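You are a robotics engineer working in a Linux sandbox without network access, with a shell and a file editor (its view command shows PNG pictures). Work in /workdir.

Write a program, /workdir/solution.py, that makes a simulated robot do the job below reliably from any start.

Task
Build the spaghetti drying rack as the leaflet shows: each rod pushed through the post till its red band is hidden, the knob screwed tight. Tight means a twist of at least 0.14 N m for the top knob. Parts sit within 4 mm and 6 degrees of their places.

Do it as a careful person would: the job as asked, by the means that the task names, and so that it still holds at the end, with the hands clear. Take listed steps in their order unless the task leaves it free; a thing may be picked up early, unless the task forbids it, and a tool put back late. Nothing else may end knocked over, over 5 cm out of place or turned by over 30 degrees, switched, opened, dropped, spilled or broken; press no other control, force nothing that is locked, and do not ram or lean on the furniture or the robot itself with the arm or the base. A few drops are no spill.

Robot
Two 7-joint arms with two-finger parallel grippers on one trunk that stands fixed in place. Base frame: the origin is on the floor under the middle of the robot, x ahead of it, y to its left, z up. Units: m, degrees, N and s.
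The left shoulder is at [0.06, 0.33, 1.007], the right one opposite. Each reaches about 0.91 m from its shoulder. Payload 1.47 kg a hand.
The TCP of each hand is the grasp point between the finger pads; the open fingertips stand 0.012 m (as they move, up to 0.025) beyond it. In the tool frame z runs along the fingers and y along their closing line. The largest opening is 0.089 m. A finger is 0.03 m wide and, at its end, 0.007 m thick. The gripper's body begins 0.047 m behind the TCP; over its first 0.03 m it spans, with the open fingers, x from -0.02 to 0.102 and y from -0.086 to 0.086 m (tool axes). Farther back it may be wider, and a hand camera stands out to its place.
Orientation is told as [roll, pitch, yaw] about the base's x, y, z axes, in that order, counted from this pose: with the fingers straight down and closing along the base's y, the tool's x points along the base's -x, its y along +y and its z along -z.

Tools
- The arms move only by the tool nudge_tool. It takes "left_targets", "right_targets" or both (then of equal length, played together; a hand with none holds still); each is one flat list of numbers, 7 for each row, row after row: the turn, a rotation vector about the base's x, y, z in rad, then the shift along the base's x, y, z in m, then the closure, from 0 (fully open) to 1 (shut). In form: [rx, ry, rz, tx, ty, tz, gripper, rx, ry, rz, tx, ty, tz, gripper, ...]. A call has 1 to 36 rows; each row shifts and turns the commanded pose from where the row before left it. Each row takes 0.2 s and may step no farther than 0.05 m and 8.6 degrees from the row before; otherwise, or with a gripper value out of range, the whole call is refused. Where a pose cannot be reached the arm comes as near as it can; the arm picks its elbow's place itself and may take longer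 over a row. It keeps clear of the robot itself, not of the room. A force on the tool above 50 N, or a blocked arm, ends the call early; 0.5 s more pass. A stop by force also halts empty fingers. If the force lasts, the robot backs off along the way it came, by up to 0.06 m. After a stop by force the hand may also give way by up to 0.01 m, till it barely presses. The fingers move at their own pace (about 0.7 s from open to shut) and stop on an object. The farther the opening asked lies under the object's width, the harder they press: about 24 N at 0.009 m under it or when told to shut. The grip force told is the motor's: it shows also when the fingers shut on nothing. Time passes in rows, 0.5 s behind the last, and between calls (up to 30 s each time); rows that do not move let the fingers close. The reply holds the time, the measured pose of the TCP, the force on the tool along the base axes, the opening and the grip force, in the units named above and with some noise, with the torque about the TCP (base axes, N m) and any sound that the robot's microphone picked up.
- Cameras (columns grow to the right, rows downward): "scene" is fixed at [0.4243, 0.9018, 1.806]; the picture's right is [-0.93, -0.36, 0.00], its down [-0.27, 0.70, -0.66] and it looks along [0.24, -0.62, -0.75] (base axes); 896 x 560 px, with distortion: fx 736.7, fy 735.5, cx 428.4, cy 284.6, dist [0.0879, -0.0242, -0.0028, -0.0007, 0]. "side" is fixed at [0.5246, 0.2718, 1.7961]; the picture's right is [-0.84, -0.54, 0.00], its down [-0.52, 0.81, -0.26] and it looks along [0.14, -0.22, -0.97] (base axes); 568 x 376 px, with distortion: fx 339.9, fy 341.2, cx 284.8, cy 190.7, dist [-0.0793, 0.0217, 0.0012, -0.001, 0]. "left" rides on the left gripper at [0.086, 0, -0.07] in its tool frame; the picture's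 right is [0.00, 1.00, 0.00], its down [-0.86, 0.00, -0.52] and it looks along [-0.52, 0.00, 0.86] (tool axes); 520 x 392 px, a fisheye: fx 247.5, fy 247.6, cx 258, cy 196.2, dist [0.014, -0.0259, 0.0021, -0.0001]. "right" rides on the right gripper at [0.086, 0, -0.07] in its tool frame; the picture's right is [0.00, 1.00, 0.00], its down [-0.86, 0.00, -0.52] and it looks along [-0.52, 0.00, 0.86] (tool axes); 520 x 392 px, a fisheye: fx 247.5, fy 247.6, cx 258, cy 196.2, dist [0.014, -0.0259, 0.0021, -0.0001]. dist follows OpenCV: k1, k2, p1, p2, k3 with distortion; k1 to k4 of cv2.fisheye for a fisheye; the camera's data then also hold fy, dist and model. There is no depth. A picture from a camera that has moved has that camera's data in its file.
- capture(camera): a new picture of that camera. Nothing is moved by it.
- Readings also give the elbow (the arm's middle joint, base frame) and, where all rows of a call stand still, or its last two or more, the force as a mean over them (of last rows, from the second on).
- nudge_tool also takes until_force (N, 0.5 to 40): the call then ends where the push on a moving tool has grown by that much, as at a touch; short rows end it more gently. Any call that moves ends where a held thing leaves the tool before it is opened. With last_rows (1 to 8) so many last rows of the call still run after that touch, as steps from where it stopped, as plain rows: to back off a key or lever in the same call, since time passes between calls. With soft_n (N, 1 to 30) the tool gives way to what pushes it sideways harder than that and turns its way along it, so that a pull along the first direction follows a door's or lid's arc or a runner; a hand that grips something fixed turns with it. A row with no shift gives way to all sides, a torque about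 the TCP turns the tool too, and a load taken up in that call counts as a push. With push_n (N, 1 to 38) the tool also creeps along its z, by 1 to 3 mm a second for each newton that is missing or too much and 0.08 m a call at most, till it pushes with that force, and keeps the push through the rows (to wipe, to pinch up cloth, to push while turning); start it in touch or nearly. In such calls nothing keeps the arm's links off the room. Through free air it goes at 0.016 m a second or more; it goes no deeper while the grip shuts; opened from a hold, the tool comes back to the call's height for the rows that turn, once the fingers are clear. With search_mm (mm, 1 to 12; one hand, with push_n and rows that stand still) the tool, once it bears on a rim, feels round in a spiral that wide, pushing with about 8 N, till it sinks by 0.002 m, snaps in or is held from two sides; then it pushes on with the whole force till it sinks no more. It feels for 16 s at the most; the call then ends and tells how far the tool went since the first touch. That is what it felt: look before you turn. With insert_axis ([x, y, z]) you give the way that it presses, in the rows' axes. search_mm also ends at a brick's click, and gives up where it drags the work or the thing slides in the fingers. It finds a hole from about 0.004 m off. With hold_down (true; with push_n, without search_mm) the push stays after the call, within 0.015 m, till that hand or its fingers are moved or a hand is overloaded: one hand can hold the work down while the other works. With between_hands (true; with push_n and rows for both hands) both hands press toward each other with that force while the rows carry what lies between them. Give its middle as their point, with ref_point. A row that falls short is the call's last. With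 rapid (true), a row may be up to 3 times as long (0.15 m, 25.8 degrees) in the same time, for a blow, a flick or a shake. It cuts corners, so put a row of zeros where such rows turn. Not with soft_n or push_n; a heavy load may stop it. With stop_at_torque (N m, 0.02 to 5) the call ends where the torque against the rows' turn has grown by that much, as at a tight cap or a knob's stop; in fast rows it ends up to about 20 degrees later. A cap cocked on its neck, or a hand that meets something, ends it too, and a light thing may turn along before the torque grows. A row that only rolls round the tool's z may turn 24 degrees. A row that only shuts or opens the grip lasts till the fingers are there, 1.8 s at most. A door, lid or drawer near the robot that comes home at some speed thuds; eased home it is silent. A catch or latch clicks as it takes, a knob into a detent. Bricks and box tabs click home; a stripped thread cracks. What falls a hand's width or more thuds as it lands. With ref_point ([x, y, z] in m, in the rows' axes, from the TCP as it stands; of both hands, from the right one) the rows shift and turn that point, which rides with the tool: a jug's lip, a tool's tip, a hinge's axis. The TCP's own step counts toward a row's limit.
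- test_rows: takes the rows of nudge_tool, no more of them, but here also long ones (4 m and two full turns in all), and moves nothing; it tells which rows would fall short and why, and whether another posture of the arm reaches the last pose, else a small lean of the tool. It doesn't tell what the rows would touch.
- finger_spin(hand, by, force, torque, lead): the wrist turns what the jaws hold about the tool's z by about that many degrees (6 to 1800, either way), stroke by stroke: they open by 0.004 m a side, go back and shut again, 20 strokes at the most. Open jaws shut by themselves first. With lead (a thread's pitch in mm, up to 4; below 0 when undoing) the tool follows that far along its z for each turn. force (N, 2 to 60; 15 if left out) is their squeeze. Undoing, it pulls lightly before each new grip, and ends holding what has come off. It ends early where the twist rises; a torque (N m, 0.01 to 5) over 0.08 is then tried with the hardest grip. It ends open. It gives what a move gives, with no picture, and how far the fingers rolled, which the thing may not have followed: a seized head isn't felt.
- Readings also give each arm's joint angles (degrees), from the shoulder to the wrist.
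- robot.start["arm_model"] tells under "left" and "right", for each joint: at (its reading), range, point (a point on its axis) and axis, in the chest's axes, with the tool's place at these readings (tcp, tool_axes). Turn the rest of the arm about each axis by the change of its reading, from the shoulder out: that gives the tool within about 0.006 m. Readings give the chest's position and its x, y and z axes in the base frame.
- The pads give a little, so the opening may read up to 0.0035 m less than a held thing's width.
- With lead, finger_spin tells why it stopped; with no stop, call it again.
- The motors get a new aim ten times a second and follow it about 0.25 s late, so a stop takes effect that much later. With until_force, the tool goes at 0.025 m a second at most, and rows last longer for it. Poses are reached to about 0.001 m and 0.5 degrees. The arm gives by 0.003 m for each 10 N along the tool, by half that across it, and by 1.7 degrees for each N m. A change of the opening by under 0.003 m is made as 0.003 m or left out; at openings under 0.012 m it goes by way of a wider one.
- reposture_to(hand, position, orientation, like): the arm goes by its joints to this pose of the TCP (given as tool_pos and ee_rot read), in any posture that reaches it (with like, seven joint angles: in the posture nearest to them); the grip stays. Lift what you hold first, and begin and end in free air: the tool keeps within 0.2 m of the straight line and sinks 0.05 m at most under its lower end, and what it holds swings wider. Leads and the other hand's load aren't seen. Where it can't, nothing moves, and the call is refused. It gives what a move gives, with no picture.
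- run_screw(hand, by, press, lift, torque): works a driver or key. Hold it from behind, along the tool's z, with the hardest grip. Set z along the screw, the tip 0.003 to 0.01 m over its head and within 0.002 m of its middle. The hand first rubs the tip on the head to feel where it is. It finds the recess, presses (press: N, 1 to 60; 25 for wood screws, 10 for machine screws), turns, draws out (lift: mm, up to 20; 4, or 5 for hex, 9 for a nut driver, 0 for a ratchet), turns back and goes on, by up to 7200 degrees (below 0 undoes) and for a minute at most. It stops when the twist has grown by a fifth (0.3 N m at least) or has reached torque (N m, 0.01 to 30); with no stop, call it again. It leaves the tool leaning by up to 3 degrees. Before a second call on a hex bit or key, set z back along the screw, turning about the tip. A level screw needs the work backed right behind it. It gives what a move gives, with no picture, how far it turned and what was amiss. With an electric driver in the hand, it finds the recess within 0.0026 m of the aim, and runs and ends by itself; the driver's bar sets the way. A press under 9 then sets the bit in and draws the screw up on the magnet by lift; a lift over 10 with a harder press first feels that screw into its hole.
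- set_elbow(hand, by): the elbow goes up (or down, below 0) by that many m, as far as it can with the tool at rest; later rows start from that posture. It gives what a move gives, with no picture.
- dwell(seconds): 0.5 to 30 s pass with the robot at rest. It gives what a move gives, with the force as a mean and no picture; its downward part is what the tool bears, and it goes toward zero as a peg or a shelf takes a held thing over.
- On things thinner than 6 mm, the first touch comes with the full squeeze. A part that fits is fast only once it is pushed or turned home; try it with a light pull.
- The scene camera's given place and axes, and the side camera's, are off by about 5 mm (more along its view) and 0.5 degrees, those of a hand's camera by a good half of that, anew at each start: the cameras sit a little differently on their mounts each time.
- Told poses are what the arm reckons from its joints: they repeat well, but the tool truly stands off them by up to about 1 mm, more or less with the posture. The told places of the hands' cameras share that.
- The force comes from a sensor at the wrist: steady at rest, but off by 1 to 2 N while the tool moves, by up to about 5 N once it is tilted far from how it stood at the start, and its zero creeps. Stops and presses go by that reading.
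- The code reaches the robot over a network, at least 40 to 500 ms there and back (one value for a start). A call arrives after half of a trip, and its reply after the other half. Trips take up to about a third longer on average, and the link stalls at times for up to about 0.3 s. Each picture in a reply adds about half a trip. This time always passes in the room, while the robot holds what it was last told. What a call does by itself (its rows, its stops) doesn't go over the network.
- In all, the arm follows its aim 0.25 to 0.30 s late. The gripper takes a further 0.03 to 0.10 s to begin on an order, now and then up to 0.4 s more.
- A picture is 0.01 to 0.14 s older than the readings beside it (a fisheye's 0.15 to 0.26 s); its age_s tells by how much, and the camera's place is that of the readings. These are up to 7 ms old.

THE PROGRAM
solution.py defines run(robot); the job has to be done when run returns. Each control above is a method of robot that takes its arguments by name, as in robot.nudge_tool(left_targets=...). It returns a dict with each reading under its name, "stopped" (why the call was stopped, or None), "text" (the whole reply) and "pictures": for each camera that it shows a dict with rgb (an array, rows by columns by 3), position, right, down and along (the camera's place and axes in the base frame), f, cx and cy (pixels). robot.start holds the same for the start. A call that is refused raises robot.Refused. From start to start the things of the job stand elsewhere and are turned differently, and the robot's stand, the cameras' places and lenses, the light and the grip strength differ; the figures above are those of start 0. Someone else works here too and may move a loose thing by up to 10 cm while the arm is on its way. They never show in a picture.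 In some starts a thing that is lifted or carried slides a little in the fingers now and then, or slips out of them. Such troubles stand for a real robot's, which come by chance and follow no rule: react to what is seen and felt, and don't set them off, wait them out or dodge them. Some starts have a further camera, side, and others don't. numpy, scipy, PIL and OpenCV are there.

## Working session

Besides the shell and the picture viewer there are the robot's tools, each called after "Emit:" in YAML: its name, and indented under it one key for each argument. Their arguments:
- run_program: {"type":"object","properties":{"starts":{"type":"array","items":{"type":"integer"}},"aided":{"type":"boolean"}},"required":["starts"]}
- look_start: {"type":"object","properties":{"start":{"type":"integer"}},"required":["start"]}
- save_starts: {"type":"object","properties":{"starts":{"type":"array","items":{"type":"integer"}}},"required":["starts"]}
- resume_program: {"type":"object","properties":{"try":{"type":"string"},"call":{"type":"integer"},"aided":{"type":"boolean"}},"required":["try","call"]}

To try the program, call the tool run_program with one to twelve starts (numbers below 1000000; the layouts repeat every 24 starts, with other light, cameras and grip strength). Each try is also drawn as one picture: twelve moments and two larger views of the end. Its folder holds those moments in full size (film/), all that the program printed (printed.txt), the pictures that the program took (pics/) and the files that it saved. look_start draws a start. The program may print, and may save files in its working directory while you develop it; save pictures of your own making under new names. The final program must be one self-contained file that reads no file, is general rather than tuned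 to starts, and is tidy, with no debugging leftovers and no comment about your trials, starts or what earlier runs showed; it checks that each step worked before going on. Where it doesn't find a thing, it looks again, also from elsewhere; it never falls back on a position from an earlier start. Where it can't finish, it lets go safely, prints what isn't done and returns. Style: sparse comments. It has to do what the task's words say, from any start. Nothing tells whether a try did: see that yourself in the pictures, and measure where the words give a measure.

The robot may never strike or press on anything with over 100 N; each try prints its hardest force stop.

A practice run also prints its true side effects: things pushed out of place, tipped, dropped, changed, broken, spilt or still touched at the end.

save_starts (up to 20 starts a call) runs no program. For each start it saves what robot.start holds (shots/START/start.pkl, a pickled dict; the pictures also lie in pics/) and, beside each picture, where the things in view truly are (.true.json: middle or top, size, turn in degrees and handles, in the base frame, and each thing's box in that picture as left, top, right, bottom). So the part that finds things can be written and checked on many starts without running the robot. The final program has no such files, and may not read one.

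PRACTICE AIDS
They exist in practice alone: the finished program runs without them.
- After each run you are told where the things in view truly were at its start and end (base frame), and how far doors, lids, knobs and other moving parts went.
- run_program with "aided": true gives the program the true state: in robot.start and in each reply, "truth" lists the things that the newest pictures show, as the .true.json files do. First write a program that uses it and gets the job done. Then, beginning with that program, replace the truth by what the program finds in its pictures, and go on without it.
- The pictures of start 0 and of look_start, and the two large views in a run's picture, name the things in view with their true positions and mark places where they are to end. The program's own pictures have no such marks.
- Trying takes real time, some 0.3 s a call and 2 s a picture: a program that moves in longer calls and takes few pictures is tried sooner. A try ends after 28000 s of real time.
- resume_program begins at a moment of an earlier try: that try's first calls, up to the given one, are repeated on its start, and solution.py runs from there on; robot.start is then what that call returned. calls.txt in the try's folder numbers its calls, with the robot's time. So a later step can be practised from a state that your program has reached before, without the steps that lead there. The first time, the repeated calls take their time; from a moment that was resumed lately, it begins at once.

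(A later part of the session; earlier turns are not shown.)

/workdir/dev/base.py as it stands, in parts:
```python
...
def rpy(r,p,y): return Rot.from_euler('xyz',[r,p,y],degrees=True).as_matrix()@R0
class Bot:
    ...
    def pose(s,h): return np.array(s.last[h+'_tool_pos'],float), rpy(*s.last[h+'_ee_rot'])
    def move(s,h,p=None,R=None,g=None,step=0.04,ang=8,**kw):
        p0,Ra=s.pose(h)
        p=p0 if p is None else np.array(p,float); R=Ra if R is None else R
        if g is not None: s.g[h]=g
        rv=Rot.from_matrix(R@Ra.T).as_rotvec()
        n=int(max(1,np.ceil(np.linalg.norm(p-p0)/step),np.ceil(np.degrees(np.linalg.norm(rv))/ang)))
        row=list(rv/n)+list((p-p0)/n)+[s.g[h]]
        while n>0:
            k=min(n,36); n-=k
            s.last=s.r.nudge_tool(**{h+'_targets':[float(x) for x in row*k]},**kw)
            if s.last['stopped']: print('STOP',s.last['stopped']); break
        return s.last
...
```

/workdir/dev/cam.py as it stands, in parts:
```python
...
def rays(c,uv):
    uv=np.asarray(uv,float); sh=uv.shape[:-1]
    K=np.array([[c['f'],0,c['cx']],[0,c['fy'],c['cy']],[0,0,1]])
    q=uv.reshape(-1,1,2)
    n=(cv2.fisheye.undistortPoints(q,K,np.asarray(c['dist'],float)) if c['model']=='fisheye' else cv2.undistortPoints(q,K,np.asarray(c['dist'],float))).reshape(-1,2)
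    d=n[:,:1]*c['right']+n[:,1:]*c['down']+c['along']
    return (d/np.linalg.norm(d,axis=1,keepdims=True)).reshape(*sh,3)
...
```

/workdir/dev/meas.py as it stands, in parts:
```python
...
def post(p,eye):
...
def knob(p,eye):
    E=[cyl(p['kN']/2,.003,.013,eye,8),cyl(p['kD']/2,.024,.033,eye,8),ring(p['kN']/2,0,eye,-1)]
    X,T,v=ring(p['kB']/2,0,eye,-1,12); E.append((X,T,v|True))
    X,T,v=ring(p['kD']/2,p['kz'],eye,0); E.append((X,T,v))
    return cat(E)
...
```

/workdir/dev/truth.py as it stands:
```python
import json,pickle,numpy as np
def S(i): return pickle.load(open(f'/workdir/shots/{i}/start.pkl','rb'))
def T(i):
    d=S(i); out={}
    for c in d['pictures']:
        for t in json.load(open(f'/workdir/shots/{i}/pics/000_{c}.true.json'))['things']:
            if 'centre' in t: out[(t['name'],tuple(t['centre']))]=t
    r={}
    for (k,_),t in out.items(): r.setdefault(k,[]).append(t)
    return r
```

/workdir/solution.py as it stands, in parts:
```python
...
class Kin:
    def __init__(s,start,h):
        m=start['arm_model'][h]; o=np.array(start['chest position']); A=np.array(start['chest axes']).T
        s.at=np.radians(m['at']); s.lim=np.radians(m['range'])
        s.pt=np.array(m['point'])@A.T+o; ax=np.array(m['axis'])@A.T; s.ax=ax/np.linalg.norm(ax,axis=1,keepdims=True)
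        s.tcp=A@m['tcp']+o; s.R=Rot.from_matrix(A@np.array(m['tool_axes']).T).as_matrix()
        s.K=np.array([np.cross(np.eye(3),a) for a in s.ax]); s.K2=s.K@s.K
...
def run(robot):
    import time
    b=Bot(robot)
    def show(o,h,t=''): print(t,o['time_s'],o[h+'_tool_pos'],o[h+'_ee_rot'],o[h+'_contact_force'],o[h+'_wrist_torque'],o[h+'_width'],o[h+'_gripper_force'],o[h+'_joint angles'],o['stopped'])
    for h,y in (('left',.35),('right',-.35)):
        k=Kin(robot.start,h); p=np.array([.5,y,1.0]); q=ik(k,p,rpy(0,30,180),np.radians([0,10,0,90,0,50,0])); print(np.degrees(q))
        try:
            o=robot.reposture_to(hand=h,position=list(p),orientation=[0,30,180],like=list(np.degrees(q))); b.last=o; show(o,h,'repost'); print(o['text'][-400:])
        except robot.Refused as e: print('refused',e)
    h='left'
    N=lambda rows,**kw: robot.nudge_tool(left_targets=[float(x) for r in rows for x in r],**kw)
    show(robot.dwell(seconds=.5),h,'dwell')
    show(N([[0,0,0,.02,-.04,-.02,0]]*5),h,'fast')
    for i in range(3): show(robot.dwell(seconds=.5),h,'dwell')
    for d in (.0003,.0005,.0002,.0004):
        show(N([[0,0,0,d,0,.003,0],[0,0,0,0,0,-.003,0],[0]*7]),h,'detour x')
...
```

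```bash
cd /workdir/dev
python3 - <<'E'
from truth import *; from base import rpy
import glob
np.set_printoptions(precision=2,suppress=True,linewidth=150)
for h in ('left','right'):
    L=[]
    for i in range(40):
        s=S(i); c=s['pictures'][h]; R=rpy(*s[h+'_ee_rot']); L.append(np.r_[R.T@(c['position']-s[h+'_tool_pos']),R.T@c['along'],R.T@c['right']]*1e3)
    print(h,np.mean(L,0),np.std(L,0)); print(np.array(L)[[0,1,2,24]])
for f in sorted(glob.glob('../runs/005_start24/[pg]*.pkl')):
    d=pickle.load(open(f,'rb')); h=f[:-4].split('_')[-1]; s=d['state']; c=d['pic']; R=rpy(*s[h+'_ee_rot']); print(f[-14:],np.r_[R.T@(c['position']-s[h+'_tool_pos']),R.T@c['along'],R.T@c['right']]*1e3)
E
grep -n -A3 "^push" ../runs/007_start24/printed.txt | cut -c1-250; grep -i "push\|crept" ../runs/007_start24/printed.txt | tail -2 | cut -c1-300
```

```text
left [  86.15   -0.02  -70.13 -517.09    0.17  855.94    0.21 1000.     -0.06] [0.67 0.5  0.22 0.69 1.17 0.42 0.74 0.   1.13]
[[  85.7     0.9   -70.   -518.4     0.6   855.2    -0.1  1000.     -0.7 ]
 [  86.82   -0.3   -70.15 -517.89   -0.7   855.4    -1.1  1000.      0.1 ]
 [  86.1    -0.8   -70.1  -516.1    -0.3   856.6     0.5  1000.      0.6 ]
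 [  85.6    -0.05  -70.2  -517.2    -1.4   855.9     0.15 1000.      1.7 ]]
right [  86.24    0.16  -69.5  -517.2     0.09  855.87    0.11 1000.     -0.04] [0.55 0.53 0.19 0.67 1.16 0.4  0.93 0.01 1.16]
[[  86.58    1.02  -69.35 -518.51    0.21  855.11    0.3  1000.     -0.16]
 [  86.8    -1.    -69.5  -517.6    -1.8   855.6    -2.   1000.      0.8 ]
 [  85.68    0.18  -69.45 -515.91   -1.1   856.6    -0.19 1000.      1.16]
 [  86.2     0.55  -69.5  -516.8    -0.3   856.1     0.45 1000.      0.6 ]]
g0.3_right.pkl [  85.72    0.25  -69.4  -515.75   -0.51  856.8    -0.91 1000.01    0.05]
g0.6_right.pkl [  85.71    0.02  -69.7  -515.77   -0.73  856.7    -1.13 1000.02    0.25]
g0.8_right.pkl [  85.81    0.2   -69.7  -515.75   -0.51  856.7    -1.05  999.97    0.05]
4/g0_right.pkl [  85.44    0.15  -69.8  -514.85   -0.83  857.33   -1.13 1000.04    0.22]
4/g1_right.pkl [  85.69    0.55  -69.5  -515.83   -0.7   856.7    -0.77  999.98    0.45]
24/p0_left.pkl [  85.29    0.22  -70.09 -517.1    -0.93  855.92    0.16 1000.05    1.2 ]
24/p1_left.pkl [  85.29    0.22  -70.09 -517.08   -0.92  856.02    0.29 1000.09    1.17]
24/p2_left.pkl [  85.29    0.22  -70.09 -517.08   -0.92  856.02    0.29 1000.09    1.17]
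24/p3_left.pkl [  85.29    0.22  -70.09 -517.04   -0.83  856.01    0.23 1000.      1.08]
24/p4_left.pkl [  85.46    0.08  -70.01 -517.88    0.29  855.49    0.29 1000.     -0.17]
24/p5_left.pkl [  85.33   -0.23  -70.65 -514.12   -1.71  857.8    -0.14 1000.01    1.85]
24/p6_left.pkl [  85.47    0.2   -70.05 -515.09   -1.8   857.21   -0.35 1000.      1.89]
24/p7_left.pkl [  85.55   -0.36  -69.43 -515.94   -0.8   856.66    0.42 1000.01    1.1 ]
24/p8_left.pkl [  86.09    0.41  -70.18 -518.16    0.4   855.29    0.23 1000.05   -0.33]
88:push 67.8 [0.5997, 0.1, 0.7646] [-0.1, 0.1, 179.9] [-7.3, 4.3, 14.9] [0.07, 0.29, -0.02] 0.0 22.1 [0.3, 41.1, 26.6, 98.4, -24.2, 46.3, 38.3] None
89-time_s: 67.8
90-left_tool_pos: [0.5997, 0.1, 0.7646]
91-left_ee_rot: [-0.1, 0.1, 179.9]
push 67.8 [0.5997, 0.1, 0.7646] [-0.1, 0.1, 179.9] [-7.3, 4.3, 14.9] [0.07, 0.29, -0.02] 0.0 22.1 [0.3, 41.1, 26.6, 98.4, -24.2, 46.3, 38.3] None
```

```bash
cd /workdir; mkdir -p src; cat > src/a_geom.py <<'E'
"""Builds the spaghetti drying rack in the leaflet's order: feet, post, rods from the bottom up, knob."""
import cv2
import numpy as np
from numpy.linalg import inv, norm
from scipy.spatial.transform import Rotation

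FOOT_L, FOOT_W, FOOT_H = 0.26, 0.046, 0.028
NOTCH_W, MORTISE_L, MORTISE_W = 0.047, 0.023, 0.015
POST_R, POST_H, STUD_H = 0.018, 0.281, 0.014
TENON_L, TENON_W, TENON_H = 0.022, 0.014, 0.0265
HOLE_R, HOLE_0, HOLE_PITCH, RODS = 0.007, 0.0976, 0.0209, 9
ROD_R, ROD_L, BAND_L = 0.006, 0.26, 0.03
KNOB_R, NECK_R, BORE_R, KNOB_H, HEAD_Z = 0.0168, 0.013, 0.003, 0.037, 0.021
EX, EY, EZ = np.eye(3)


class Failed(Exception):
    """A step did not work."""


# ---------------------------------------------------------------- geometry

def unit(v):
    v = np.asarray(v, float)
    return v / np.maximum(norm(v, axis=-1, keepdims=True), 1e-12)


def frame(p=(0, 0, 0), rot=None):
    pose = np.eye(4)
    pose[:3, 3] = p
    if rot is not None:
        pose[:3, :3] = rot
    return pose


def shift(x=0.0, y=0.0, z=0.0):
    return frame((x, y, z))


def turn(axis, degrees, about=(0, 0, 0)):
    rot = Rotation.from_rotvec(unit(axis) * np.radians(degrees)).as_matrix()
    return frame(about - rot @ np.asarray(about, float), rot)


def twist(v):
    return frame(v[:3], Rotation.from_rotvec(v[3:]).as_matrix())


def untwist(pose):
    return np.r_[pose[:3, 3], Rotation.from_matrix(pose[:3, :3]).as_rotvec()]


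def apply(pose, points):
    return np.asarray(points, float) @ pose[:3, :3].T + pose[:3, 3]


def step_between(a, b):
    """Shift and rotation vector, both in base axes, from pose a to pose b."""
    return np.r_[b[:3, 3] - a[:3, 3], Rotation.from_matrix(b[:3, :3] @ a[:3, :3].T).as_rotvec()]


def stepped(pose, step):
    return frame(pose[:3, 3] + step[:3], Rotation.from_rotvec(step[3:]).as_matrix() @ pose[:3, :3])


def wrap(degrees, period=360.0):
    return (degrees + period / 2) % period - period / 2


def azimuth(v):
    return float(np.degrees(np.arctan2(v[1], v[0])))


def bearing(degrees):
    return np.array([np.cos(np.radians(degrees)), np.sin(np.radians(degrees)), 0.0])


def angle(a, b):
    return float(np.degrees(np.arccos(np.clip(unit(a) @ unit(b), -1, 1))))


def upright(p, yaw):
    return frame(p) @ turn(EZ, yaw)


def lying(p, yaw):
    """Frame with z level along yaw and y up."""
    return upright(p, yaw) @ frame(rot=np.array([EY, EZ, EX]).T)


def hand_at(p, heading, tilt=0.0, depth=0.0):
    """Tool pose with the camera towards heading, the fingers tilted that way, and p depth beyond the TCP."""
    return upright(p, heading) @ turn(EY, -tilt) @ turn(EX, 180) @ shift(z=-depth)


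def tip_reach(width):
    """How far the fingertips stand beyond the TCP."""
    return np.sqrt(0.055 ** 2 - (width / 2 - 0.009) ** 2) - 0.030


def hole_frame(k):
    """Hole k in the post's frame; z runs through the hole and y up the post."""
    return lying((0, 0, HOLE_0 + k * HOLE_PITCH), -80 + 20 * k)

E
cat > src/b_shapes.py <<'E'

# ---------------------------------------------------------------- part outlines
# An outline holds rows of: point, tangent, direction off the part, and colour weights that fall in that direction.

WOOD, RED, PALE, ANY = (1, 0, -1), (1, -1.4, 0.4), (0.3, 0.5, 0.2), (0, 0, 0)


def outline(points, tangents, outward, colour, keep):
    columns = [np.broadcast_to(np.asarray(c, float), points.shape) for c in (points, tangents, outward, colour)]
    return np.hstack(columns)[keep]


def corner_edge(points, tangents, n1, n2, eye, colour=WOOD, crease=ANY):
    """The visible part of a convex edge between faces with normals n1 and n2."""
    sight = unit(eye - points)
    f1, f2 = (sight * n1).sum(1), (sight * n2).sum(1)
    front, back = np.maximum(f1, f2), np.minimum(f1, f2)
    keep = (front > 0.12) & ((back < 0.01) | (back > 0.17))
    outward = np.where((back < 0.01)[:, None], np.add(n1, n2), n2)
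    return outline(points, tangents, outward, np.where((back < 0.01)[:, None], colour, crease), keep)


def straight_edge(a, b, n1, n2, eye, n, **colours):
    a, b = np.asarray(a, float), np.asarray(b, float)
    return corner_edge(np.linspace(a, b, n + 2)[1:-1], unit(b - a), n1, n2, eye, **colours)


def circle(r, z, n):
    t = np.arange(n) * 2 * np.pi / n
    radial = np.c_[np.cos(t), np.sin(t), 0 * t]
    return radial * r + z * EZ, np.cross(EZ, radial), radial


def rim(r, z, side, eye, n, **colours):
    points, tangents, radial = circle(r, z, n)
    return corner_edge(points, tangents, side * EZ, radial, eye, **colours)


def flanks(r, heights, eye, colour=WOOD):
    half = np.degrees(np.arccos(min(r / max(norm(eye[:2]), 1e-9), 1)))
    sides = [bearing(azimuth(eye) + s * half) for s in (-1, 1)]
    keep = np.full(len(heights), half > 30)
    return np.vstack([outline(r * side + np.outer(heights, EZ), EZ, side, colour, keep) for side in sides])


def mortise(x, y, z, eye):
    dark = dict(colour=PALE, crease=PALE)
    edges = []
    for s in (-1, 1):
        edges.append(straight_edge((s * x, -y, z), (s * x, y, z), EZ, -s * EX, eye, 8, **dark))
        edges.append(straight_edge((-x, s * y, z), (x, s * y, z), EZ, -s * EY, eye, 8, **dark))
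    return np.vstack(edges)


def bar_edges(inner, eye):
    x, y, z = FOOT_L / 2, FOOT_W / 2, FOOT_H
    edges = []
    for s in (-1, 1):
        edges.append(straight_edge((s * x, -y, z), (s * x, y, z), EZ, s * EX, eye, 10, crease=PALE))
        for t in (-1, 1):
            edges.append(straight_edge((s * inner, t * y, z), (s * x, t * y, z), EZ, t * EY, eye, 16, crease=PALE))
            edges.append(straight_edge((s * x, t * y, 0.006), (s * x, t * y, z), s * EX, t * EY, eye, 3))
    return np.vstack(edges)


def box(centre, half, pose=np.eye(4)):
    return pose @ frame(centre), np.asarray(half, float)


def round_bar(r, z0, z1):
    return [box((0, 0, (z0 + z1) / 2), (0.82 * r, 0.5 * r, (z1 - z0) / 2), turn(EZ, a)) for a in (0, 60, 120)]


class LowerFoot:
    """Origin under its middle, x along it."""
    name = 'lower foot'
    solids = [box((s * 0.077, 0, 0.014), (0.052, 0.022, 0.013)) for s in (-1, 1)]

    def edges(self, eye):
        x, y, z = NOTCH_W / 2, FOOT_W / 2, FOOT_H / 2
        edges = [bar_edges(x, eye), mortise(MORTISE_L / 2, MORTISE_W / 2, z, eye)]
        for s in (-1, 1):
            edges.append(straight_edge((s * x, -y, 2 * z), (s * x, y, 2 * z), EZ, -s * EX, eye, 10,
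                                       colour=PALE, crease=PALE))
            if eye[1] * s < y:
                edges.append(straight_edge((-x, s * y, z), (x, s * y, z), EZ, s * EY, eye, 8))
        return np.vstack(edges)


class UpperFoot:
    name = 'upper foot'
    solids = [box((0, 0, 0.014), (0.129, 0.022, 0.013))]

    def edges(self, eye):
        return np.vstack([bar_edges(0.0, eye), mortise(MORTISE_W / 2, MORTISE_L / 2, FOOT_H, eye)])


class Cross:
    """Both feet joined, in the lower foot's frame."""
    name = 'feet'
    solids = [box((0, 0, 0.014), (0.129, 0.022, 0.013), turn(EZ, a)) for a in (0, 90)]

    def edges(self, eye):
        across = turn(EZ, 90)
        return np.vstack([bar_edges(FOOT_W / 2, eye), moved(bar_edges(FOOT_W / 2, apply(inv(across), eye)), across),
                          mortise(MORTISE_L / 2, MORTISE_W / 2, FOOT_H, eye)])


class Post:
    """Origin at the shoulder, z towards the stud, x along the tenon's long side."""
    name = 'post'
    solids = round_bar(POST_R, 0.001, POST_H - 0.001)

    def __init__(self, filled=0, seated=False):
        self.filled, self.seated = filled, seated

    def edges(self, eye):
        edges = [flanks(POST_R, np.linspace(0.008, POST_H - 0.004, 44), eye), rim(POST_R, POST_H, 1, eye, 28)]
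        t = np.arange(16) * np.pi / 8
        x, y = HOLE_R * np.cos(t), HOLE_R * np.sin(t)
        mouth = np.c_[x, y, np.sqrt(POST_R ** 2 - x ** 2)]
        tangents = unit(np.roll(mouth, -1, 0) - np.roll(mouth, 1, 0))
        normals = unit(mouth * (1, 0, 1))
        for k in range(self.filled, RODS):
            pose = hole_frame(k)
            if pose[:3, 2] @ eye < 0:
                pose = pose @ turn(EY, 180)
            facing = (unit(apply(inv(pose), eye) - mouth) * normals).sum(1) > 0.3
            edges.append(moved(outline(mouth, tangents, (0, 0, POST_R) - mouth, PALE, facing), pose))
        if not self.seated:
            edges.append(rim(POST_R, 0, -1, eye, 28))
            x, y, z = TENON_L / 2, TENON_W / 2, 0.0005 - TENON_H
            for s in (-1, 1):
                edges.append(straight_edge((-x, s * (y - 0.0005), z), (x, s * (y - 0.0005), z), -EZ, s * EY, eye, 8))
                edges.append(straight_edge((s * (x - 0.0005), -y, z), (s * (x - 0.0005), y, z), -EZ, s * EX, eye, 5))
                edges += [straight_edge((s * x, t * y, z), (s * x, t * y, 0), s * EX, t * EY, eye, 8) for t in (-1, 1)]
        return np.vstack(edges)


class Rod:
    """Origin in its middle, z along it."""
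    name = 'rod'
    solids = round_bar(ROD_R, 0.002 - ROD_L / 2, ROD_L / 2 - 0.002)

    def edges(self, eye):
        heights = np.linspace(0.02, ROD_L / 2 - 0.004, 18)
        edges = [flanks(ROD_R, np.r_[-heights, heights], eye), flanks(ROD_R, np.linspace(-0.01, 0.01, 4), eye, RED)]
        for s in (-1, 1):
            points, tangents, radial = circle(ROD_R, s * BAND_L / 2, 24)
            edges.append(outline(points, tangents, s * EZ, RED, (unit(eye - points) * radial).sum(1) > 0.3))
            edges.append(self.end(s, eye))
        return np.vstack(edges)

    @staticmethod
    def end(s, eye):
        """The silhouette of a chamfered end."""
        sight = unit(eye - s * ROD_L / 2 * EZ)
        cone = abs(sight[2]) < 0.7
        points, tangents, radial = circle(ROD_R - 0.0017 * cone, s * (ROD_L / 2 - 0.0017 * (not cone)), 24)
        lean = radial @ unit(sight * (1, 1, 0))
        return outline(points, tangents, s * EZ, WOOD, (lean if s * sight[2] < 0 else -lean) > 0.6)


class Knob:
    """Origin at the bore's mouth, z towards the head."""
    name = 'knob'
    solids = round_bar(NECK_R, 0.001, HEAD_Z) + round_bar(KNOB_R, HEAD_Z, KNOB_H - 0.002)

    def edges(self, eye):
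        points, tangents, radial = circle(KNOB_R, HEAD_Z, 32)
        shoulder = corner_edge(points, tangents, unit(radial - EZ), radial, eye, colour=RED)
        points, tangents, radial = circle(BORE_R, 0, 12)
        return np.vstack([flanks(NECK_R, np.linspace(0.002, 0.015, 8), eye, RED),
                          flanks(KNOB_R, np.linspace(HEAD_Z + 0.002, KNOB_H - 0.003, 8), eye, RED),
                          rim(NECK_R, 0, -1, eye, 32, colour=RED), rim(KNOB_R, KNOB_H - 0.0005, 1, eye, 32, colour=RED),
                          shoulder, outline(points, tangents, -radial, RED, unit(eye - points)[:, 2] < -0.4)])


class Rack:
    """Several parts that move as one, each given with its pose."""
    name = 'rack'

    def __init__(self, parts):
        self.parts = parts
        self.solids = [(pose @ at, half) for shape, pose in parts for at, half in shape.solids]

    def edges(self, eye):
        return np.vstack([moved(shape.edges(apply(inv(pose), eye)), pose) for shape, pose in self.parts])


def moved(edges, pose):
    rot = pose[:3, :3].T
    return np.hstack([apply(pose, edges[:, :3]), edges[:, 3:6] @ rot, edges[:, 6:9] @ rot, edges[:, 9:]])


def gripper_solids(width):
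    tip, y = tip_reach(width), width / 2
    solids = [box((0, 0, -0.11), (0.024, 0.055, 0.063)), box((0, 0, -0.2), (0.045, 0.045, 0.11))]
    for s in (-1, 1):
        solids += [box((0, s * (y + 0.0045), tip - 0.02), (0.0175, 0.0045, 0.022)),
                   box((0, s * (y + 0.009), tip - 0.032), (0.019, 0.009, 0.019)),
                   box((0, s * (y / 2 + 0.026), tip - 0.06), (0.02, y / 2 + 0.024, 0.022))]
    return solids


def hidden(points, eye, solids):
    """Which points lie behind one of the boxes, seen from the eye."""
    if not len(solids) or not len(points):
        return np.zeros(len(points), bool)
    poses, halves = np.array([s[0] for s in solids]), np.array([s[1] for s in solids])[:, None]
    origin = ((eye - poses[:, :3, 3])[:, None] @ poses[:, :3, :3])
    sight = (points - eye) @ poses[:, :3, :3] + 1e-12
    a, b = (-halves - origin) / sight, (halves - origin) / sight
    enter, leave = np.minimum(a, b).max(2), np.maximum(a, b).min(2)
    return ((enter < leave) & (enter < 0.995) & (leave > 0)).any(0)

E
cat > src/c_fit.py <<'E'

# ---------------------------------------------------------------- pictures and model fitting

class Body:
    """A shape with its pose: in the base frame, or in the tool frame of the hand that holds it."""

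    def __init__(self, shape, pose, hand=None):
        self.shape, self.pose, self.hand = shape, pose, hand
        self.score, self.seen, self.spread = 0.0, 0, np.ones(6)

    def world(self, tools):
        return self.pose if self.hand is None else tools[self.hand] @ self.pose

    @property
    def at(self):
        return self.pose[:3, 3]


class View:
    def __init__(self, camera, picture, tools, widths, mounts):
        self.camera, self.tools, self.widths, self.mounts = camera, tools, widths, mounts
        self.rgb = np.ascontiguousarray(picture['rgb'][..., :3])
        self.focal = np.array([picture['f'], picture.get('fy', picture['f'])])
        self.centre = np.array([picture['cx'], picture['cy']])
        self.dist = np.r_[picture.get('dist', []), np.zeros(5)]
        self.fisheye = picture.get('model') == 'fisheye'
        axes = np.array([picture['right'], picture['down'], picture['along']]).T
        self.told = frame(picture['position'], Rotation.from_matrix(axes).as_matrix())
        self.solids = [(tools[h] @ at, half) for h in tools for at, half in gripper_solids(widths[h])]
        self.solids += [box((0.07, 0, -0.075), (0.035, 0.025, 0.028), tools[h]) for h in tools if h != camera]
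        self.image = self.rgb.astype(np.float32) * np.float32(170 / max(np.percentile(self.rgb[..., 0], 92), 60))

    @property
    def pose(self):
        return self.told @ twist(self.mounts.get(self.camera, np.zeros(6)))

    def lens(self, points):
        x, y, z = np.moveaxis(points, -1, 0)
        k = self.dist
        if self.fisheye:
            r = np.maximum(np.hypot(x, y), 1e-9)
            t = np.arctan2(r, z)
            t2 = np.minimum(t * t, 2.0)
            s = t * (1 + t2 * (k[0] + t2 * (k[1] + t2 * (k[2] + t2 * k[3])))) / r
            u, v = x * s, y * s
        else:
            x, y = x / np.maximum(z, 1e-3), y / np.maximum(z, 1e-3)
            r2 = np.minimum(x * x + y * y, 2.0)
            s = 1 + r2 * (k[0] + r2 * (k[1] + r2 * k[4]))
            u = x * s + 2 * k[2] * x * y + k[3] * (r2 + 2 * x * x)
            v = y * s + k[2] * (r2 + 2 * y * y) + 2 * k[3] * x * y
        return np.stack([u, v], -1) * self.focal + self.centre

    def project(self, points):
        return self.lens(apply(inv(self.pose), points))

    def inside(self, px, margin=4):
        size = np.array(self.rgb.shape[1::-1])
        ok = ((px > margin) & (px < size - 1 - margin)).all(-1)
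        return ok & (norm(px - self.centre, axis=-1) < 0.49 * size[0] - margin) if self.fisheye else ok

    def sample(self, px):
        px = px.astype(np.float32)
        return cv2.remap(self.image, px[..., 0], px[..., 1], cv2.INTER_CUBIC, borderMode=cv2.BORDER_REPLICATE)

    def edge_offsets(self, px, normal, colour, reach):
        """Offset along each normal to the best edge of the expected kind, and that edge's strength."""
        s = np.arange(-reach - 2, reach + 2.01, 0.5)
        line = px[:, None] + s[:, None] * normal[:, None]
        along = normal[:, None, ::-1] * (-1, 1)
        profile = sum(self.sample(line + o * along) for o in (-1, 0, 1)) / 3
        slope, s = profile[:, 3:] - profile[:, :-3], (s[3:] + s[:-3]) / 2
        size = norm(slope, axis=2)
        falls = (slope * colour[:, None]).sum(2) <= -0.04 * size * norm(colour, axis=1)[:, None]
        peaks = (size[:, 1:-1] >= size[:, 2:]) & (size[:, 1:-1] >= size[:, :-2]) & falls[:, 1:-1]
        merit = np.sqrt(size[:, 1:-1]) * peaks * np.exp(-0.5 * (s[1:-1] / reach) ** 2)
        rows, best = np.arange(len(px)), merit.argmax(1) + 1
        a, b, c = size[rows, best - 1], size[rows, best], size[rows, best + 1]
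        offset = s[best] + np.clip(0.25 * (a - c) / np.minimum(a - 2 * b + c, -1e-6), -0.25, 0.25)
        return offset, b * (merit.max(1) > 0)


def measure(view, body, scene, reach):
    """Pixel errors of the body's visible edges, their weights, and their slopes for body and camera twists."""
    world, camera = body.world(view.tools), view.pose
    local = inv(camera) @ world
    edges = body.shape.edges(inv(local)[:3, 3])
    edges = edges[view.inside(view.lens(apply(local, edges[:, :3])))]
    solids = view.solids + [(b.world(view.tools) @ at, half) for b in scene for at, half in b.shape.solids]
    edges = edges[~hidden(apply(world, edges[:, :3]), camera[:3, 3], solids)]
    if not len(edges):
        return np.zeros(0), np.zeros(0), np.zeros((0, 6)), np.zeros((0, 6))
    seen = moved(edges, local)
    points = seen[:, :3]
    px = view.lens(points)
    slopes = np.stack([(view.lens(points + 1e-5 * e) - px) / 1e-5 for e in np.eye(3)], -1)
    normal = unit(np.einsum('nij,nj->ni', slopes, seen[:, 3:6]))[:, ::-1] * (-1, 1)
    normal *= np.where(np.einsum('ni,nij,nj->n', normal, slopes, seen[:, 6:9]) < 0, -1, 1)[:, None]
    offset, strength = view.edge_offsets(px, normal, edges[:, 9:], reach)
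    gradient = np.einsum('ni,nij->nj', normal, slopes)
    own = gradient @ local[:3, :3]
    return (offset, np.clip((strength - 5) / 15, 0, 1), np.hstack([own, np.cross(edges[:, :3], own)]),
            -np.hstack([gradient, np.cross(points, gradient)]))


def give(mm, degrees):
    """How far a fit may move a body along and about its own axes."""
    return np.r_[np.broadcast_to(mm, 3) * 1e-3, np.radians(np.broadcast_to(degrees, 3))]


MOUNT_GIVE = give(2.5, 0.3)


def fit(views, bodies, gives, others=(), reaches=(6, 4, 2.5, 1.5), calibrate=None):
    """Fits the bodies' poses, and optionally one camera's mount, to the edges in the views."""
    sigma = np.concatenate(list(gives) + [MOUNT_GIVE])
    first, scene = [b.pose for b in bodies], list(bodies) + list(others)
    mounts = views[0].mounts
    for reach in reaches:
        errors, weights, rows, owner = [], [], [], []
        for i, body in enumerate(bodies):
            for view in views:
                error, weight, own, camera = measure(view, body, scene, reach)
                row = np.zeros((len(error), len(sigma)))
                row[:, 6 * i:6 * i + 6] = own
                row[:, -6:] = camera * (view.camera == calibrate)
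                errors.append(error), weights.append(weight), rows.append(row), owner.append(np.full(len(error), i))
        error, weight, owner, slopes = map(np.concatenate, (errors, weights, owner, rows))
        state = np.concatenate([untwist(inv(a) @ b.pose) for a, b in zip(first, bodies)]
                               + [mounts.get(calibrate, np.zeros(6))])
        change = np.zeros(len(sigma))
        for scale in (1.0, 0.7, 0.5, 0.35, 0.35):
            w = weight / (1 + ((error - slopes @ change) / (scale * reach)) ** 2) ** 2
            information = slopes.T @ (w[:, None] * slopes) + np.diag(sigma ** -2.0)
            change = np.linalg.solve(information, slopes.T @ (w * error) - state / sigma ** 2)
        for i, body in enumerate(bodies):
            body.pose = body.pose @ twist(change[6 * i:6 * i + 6])
        if calibrate:
            mounts[calibrate] = mounts.get(calibrate, np.zeros(6)) + change[-6:]
    good = np.sqrt(weight) * np.exp(-0.5 * ((error - slopes @ change) / 0.9) ** 2)
    spread = np.sqrt(np.diag(inv(information)))
    for i, body in enumerate(bodies):
        body.seen = int((owner == i).sum())
        body.score = float(good[owner == i].sum() / max(body.seen, 20))
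        body.spread = spread[6 * i:6 * i + 6]

E
cat > src/e_arm.py <<'E'

# ---------------------------------------------------------------- arms

HANDS = ('left', 'right')
FINGERS_DOWN = np.diag([-1.0, 1.0, -1.0])
OPEN = 0.089


class Chain:
    """One arm's kinematics, for choosing postures."""

    def __init__(self, start, hand):
        model = start['arm_model'][hand]
        chest = frame(start['chest position'], Rotation.from_matrix(np.array(start['chest axes']).T).as_matrix())
        self.at, self.limits = np.radians(model['at']), np.radians(model['range'])
        self.points, self.axes = apply(chest, model['point']), unit(np.array(model['axis']) @ chest[:3, :3].T)
        self.tool = chest @ frame(model['tcp'], Rotation.from_matrix(np.array(model['tool_axes']).T).as_matrix())
        self.shoulder = self.points[0]

    def forward(self, joints):
        turns = Rotation.from_rotvec(self.axes * (joints - self.at)[:, None]).as_matrix()
        pose, points, axes = np.eye(4), [], []
        for point, axis, rot in zip(self.points, self.axes, turns):
            points.append(apply(pose, point)), axes.append(pose[:3, :3] @ axis)
            pose = pose @ frame(point - rot @ point, rot)
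        return pose @ self.tool, np.array(points), np.array(axes)

    def descend(self, goal, joints, rounds=60):
        joints = np.array(joints, float)
        for _ in range(rounds):
            tool, points, axes = self.forward(joints)
            error = step_between(tool, goal) * (1, 1, 1, 0.3, 0.3, 0.3)
            slopes = np.vstack([np.cross(axes, tool[:3, 3] - points).T, 0.3 * axes.T])
            inverse = slopes.T @ inv(slopes @ slopes.T + 1e-4 * np.eye(6))
            relax = -joints * (0, 0, 0.4, 0, 0.02, 0, 0)
            change = inverse @ error + relax - inverse @ (slopes @ relax)
            joints = np.clip(joints + change * min(1, 0.3 / max(abs(change).max(), 1e-9)),
                             self.limits[:, 0] + 0.05, self.limits[:, 1] - 0.05)
            if abs(change).max() < 2e-3:
                break
        return joints if norm(error) < 0.002 else None

    def posture(self, goal):
        """An elbow-up posture for the goal, or None."""
        wrist = apply(goal, (0, 0, -0.247)) - self.shoulder
        sign = self.axes[0, 2]
        facing = np.radians(azimuth(wrist))
        level = hand_at((0, 0, 0), azimuth(wrist), angle(goal[:3, 2], -EZ))
        roll = np.arctan2(level[:3, 1] @ goal[:3, 0], level[:3, 0] @ goal[:3, 0])
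        for side in (0.0, 1.2, -1.2):
            joints = self.descend(goal, (sign * facing, 0.4, 0, 1.6, side, 0.9, np.clip(roll - side, -2.9, 2.9)))
            if joints is not None and abs(joints[4]) < 2.4:
                return joints
        return None


class Arms:
    """Moves the hands and takes pictures."""

    def __init__(self, robot):
        self.robot, self.reading, self.mounts = robot, dict(robot.start), {}
        self.chains = {h: Chain(robot.start, h) for h in HANDS}
        self.aim = {h: self.tool(h) for h in HANDS}
        self.closure = {h: 0.0 for h in HANDS}
        self.stopped, self.text = None, ''

    def tool(self, hand):
        rot = Rotation.from_euler('xyz', self.reading[hand + '_ee_rot'], degrees=True).as_matrix()
        return frame(self.reading[hand + '_tool_pos'], rot @ FINGERS_DOWN)

    def tools(self):
        return {h: self.tool(h) for h in HANDS}

    def width(self, hand):
        return self.reading[hand + '_width']

    def force(self, hand):
        return np.array(self.reading[hand + '_contact_force'])

    def call(self, control, **arguments):
        reply = getattr(self.robot, control)(**arguments)
        self.reading.update(reply)
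        self.stopped, self.text = reply.get('stopped'), reply.get('text', '')
        return reply

    def look(self, camera):
        picture = self.robot.capture(camera=camera)['pictures'][camera]
        return View(camera, picture, self.tools(), {h: self.width(h) for h in HANDS}, self.mounts)

    def play(self, hand, poses, **options):
        """Sends poses as rows; False if the call ended early."""
        for i in range(0, len(poses), 36):
            rows = []
            for pose in poses[i:i + 36]:
                step = step_between(self.aim[hand], pose)
                rows += [*step[3:], *step[:3], self.closure[hand]]
                self.aim[hand] = pose
            self.call('nudge_tool', **{hand + '_targets': [float(x) for x in rows]}, **options)
            if self.stopped or 'out of reach' in self.text or 'push_n' in options:
                self.aim[hand] = self.tool(hand)
            if self.stopped or 'out of reach' in self.text:
                return False
        return True

    def move(self, hand, *goals, speed=0.2, rest=2, **options):
        """Straight lines through the goals, easing in and out; False if stopped on the way."""
        poses, last = [], self.aim[hand]
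        for goal in goals:
            step = step_between(last, goal)
            n = int(np.ceil(1.5 * max(norm(step[:3]) / (0.2 * speed), np.degrees(norm(step[3:])) / 8.4, 1e-3)))
            t = np.arange(1, n + 1) / n
            poses += [stepped(last, step * s) for s in t * t * (3 - 2 * t)]
            last = goal
        return self.play(hand, poses + [last] * rest, **options)

    def go(self, hand, *goals, speed=0.2):
        """A move through free air that has to arrive."""
        if not self.move(hand, *goals, speed=speed):
            raise Failed(f'the {hand} hand was stopped on its way')
        miss = step_between(self.tool(hand), goals[-1])
        if (norm(miss[:3]) > 0.002 or norm(miss[3:]) > 0.012) and norm(self.force(hand)) < 6:
            self.aim[hand] = self.tool(hand)
            self.move(hand, goals[-1], speed=speed)

    def home_in(self, hand, goal, point=(0, 0, 0), within=0.0004, free=None):
        """Works round the arm's dead band until a point of the tool frame is at its place."""
        for _ in range(8):
            miss = apply(goal, point) - apply(self.tool(hand), point)
            if free is not None:
                miss -= free * (miss @ free)
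            if norm(miss) < within:
                break
            aim = frame(0.6 * miss) @ self.aim[hand]
            away = frame(0.003 * (-goal[:3, 2] if free is None else -free)) @ aim
            self.play(hand, [away, aim, aim, aim])

    def feel(self, hand, way, force, step=0.004):
        """Moves along way until a touch; True if there was one."""
        n = int(np.ceil(norm(way) / step))
        poses = [frame(np.asarray(way) * i / n) @ self.aim[hand] for i in range(1, n + 1)]
        return not self.play(hand, poses, until_force=force)

    def grip(self, hand, width=0.0):
        self.closure[hand] = float(np.clip(1 - width / OPEN, 0, 1))
        self.play(hand, [self.aim[hand]])
        return self.width(hand)

    def repose(self, hand, goal):
        """Goes to the goal by the joints, in an elbow-up posture."""
        joints = self.chains[hand].posture(goal)
        if joints is None:
            raise Failed(f'the {hand} hand cannot reach there')
        angles = Rotation.from_matrix(goal[:3, :3] @ FINGERS_DOWN).as_euler('xyz', degrees=True)
        self.call('reposture_to', hand=hand, position=goal[:3, 3].tolist(), orientation=angles.tolist(),
                  like=np.degrees(joints).tolist())
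        self.aim[hand] = self.tool(hand) if self.stopped else goal

E
cat > dev/devtail.py <<'E'

# ======== dev helpers
import pickle, time, os
np.set_printoptions(precision=4, suppress=True, linewidth=170)
def draw(view, bodies, name, others=(), sc=2):
    im = cv2.resize(view.rgb[:, :, ::-1], None, fx=sc, fy=sc, interpolation=cv2.INTER_CUBIC)
    cam = view.pose
    solids = view.solids + [(b.world(view.tools) @ at, half) for b in list(bodies)+list(others) for at, half in b.shape.solids]
    for b in bodies:
        w = b.world(view.tools); e = b.shape.edges(apply(inv(w), cam[:3, 3])); P = apply(w, e[:, :3]); h = hidden(P, cam[:3, 3], solids)
        for u, hh in zip(view.project(P), h):
            if not hh and abs(u).max()<3000: cv2.circle(im, tuple(np.round(u * sc + (sc-1)/2).astype(int)), 1, (255, 255, 0), -1)
    if name: cv2.imwrite(name, im)
    return im
def desc(T):
    return f"p{np.round(T[:3,3]*1000,1)} xaz{azimuth(T[:3,0]):.1f} z{np.round(T[:3,2],3)}"
def st(A,h,t=''):
    r=A.reading; print(f"{t} t{r['time_s']} {r[h+'_tool_pos']} {r[h+'_ee_rot']} F{r[h+'_contact_force']} T{r[h+'_wrist_torque']} w{r[h+'_width']} g{r[h+'_gripper_force']}", A.stopped or '', [l for l in A.text.split('\n') if not l.startswith(('left_','right_','chest','time_s')) and 'joints allow' not in l and l!=A.stopped] or '')
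E
cat > dev/mk.sh <<'E'
#!/bin/sh
# mk.sh [extra files]: builds solution.py from src + extras
cd /workdir; cat src/*.py "$@" > solution.py; cat src/*.py dev/devtail.py > dev/S.py
E
chmod +x dev/mk.sh; dev/mk.sh; cd dev; python3 - <<'E'
from S import *
import truth, glob
from base import rpy
s=truth.S(24); ch={h:Chain(s,h) for h in HANDS}
for h,g in (('left',hand_at((.65,.28,1.0),0,15)),('left',hand_at((.72,.14,.77),90,0)),('left',hand_at((.72,.14,.77),-90,0)),('left',hand_at((.61,.09,1.09),-20,0)),('left',hand_at((.61,.09,1.05),110,0)),('left',hand_at((.61,.09,.89),-20,90)),('right',hand_at((.61,-.12,.87),90,56)),('right',hand_at((.61,0.02,1.04),90,56)),('right',hand_at((.6,-.3,.77),10,56)),('left',hand_at((.74,.42,.776),0,0))):
    t=time.time(); q=ch[h].posture(g); print(h,None if q is None else np.round(np.degrees(q)),round(time.time()-t,3))
def load(f,m={}):
    d=pickle.load(open(f,'rb')); r=d['state']; tools={h:frame(r[h+'_tool_pos'],rpy(*r[h+'_ee_rot'])) for h in HANDS}
    return View(f[:-4].split('_')[-1],d['pic'],tools,{h:r[h+'_width'] for h in HANDS},m)
ims=[]
for n in ('g0','g0.6','g0.8'):
    v=load(f'../runs/005_start24/{n}_right.pkl',{'right':np.array([.685,1.434,-2.268,-3.454,-1.809,0])*1e-3})
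    yy,xx=np.mgrid[0:392,0:520]; import cam
    c=pickle.load(open(f'../runs/005_start24/{n}_right.pkl','rb'))['pic']; d=cam.rays(dict(c,right=v.pose[:3,0],down=v.pose[:3,1],along=v.pose[:3,2]),np.c_[xx.ravel(),yy.ravel()])
    m=hidden(v.pose[:3,3]+.3*d,v.pose[:3,3],v.solids).reshape(392,520)|~v.inside(np.dstack([xx,yy]))
    im=v.rgb[:,:,::-1].copy(); cv2.drawContours(im,cv2.findContours(m.astype(np.uint8),cv2.RETR_LIST,1)[0],-1,(0,255,255)); ims.append(im[170:])
cv2.imwrite('v/a.png',np.hstack(ims))
E
```

```text
left [  6.  12.  -0. 102.  -2.  52.   6.] 0.002
left None 0.028
left [ 16.  57.   0.  62.  -0.  60. -74.] 0.004
left [24. 29. -0. 58.  0. 93.  3.] 0.001
left None 0.03
left [ 27.  51.  -0. 127.   6. -87.   0.] 0.004
right [   2.   30.    2.  104.   66.   64. -128.] 0.004
right [  17.   21.    1.   93.   62.   62. -102.] 0.003
right [ -3.  42.   1. 141. -12. -58.  -1.] 0.005
left [-8. 57.  1. 63. -1. 60. -7.] 0.001
```

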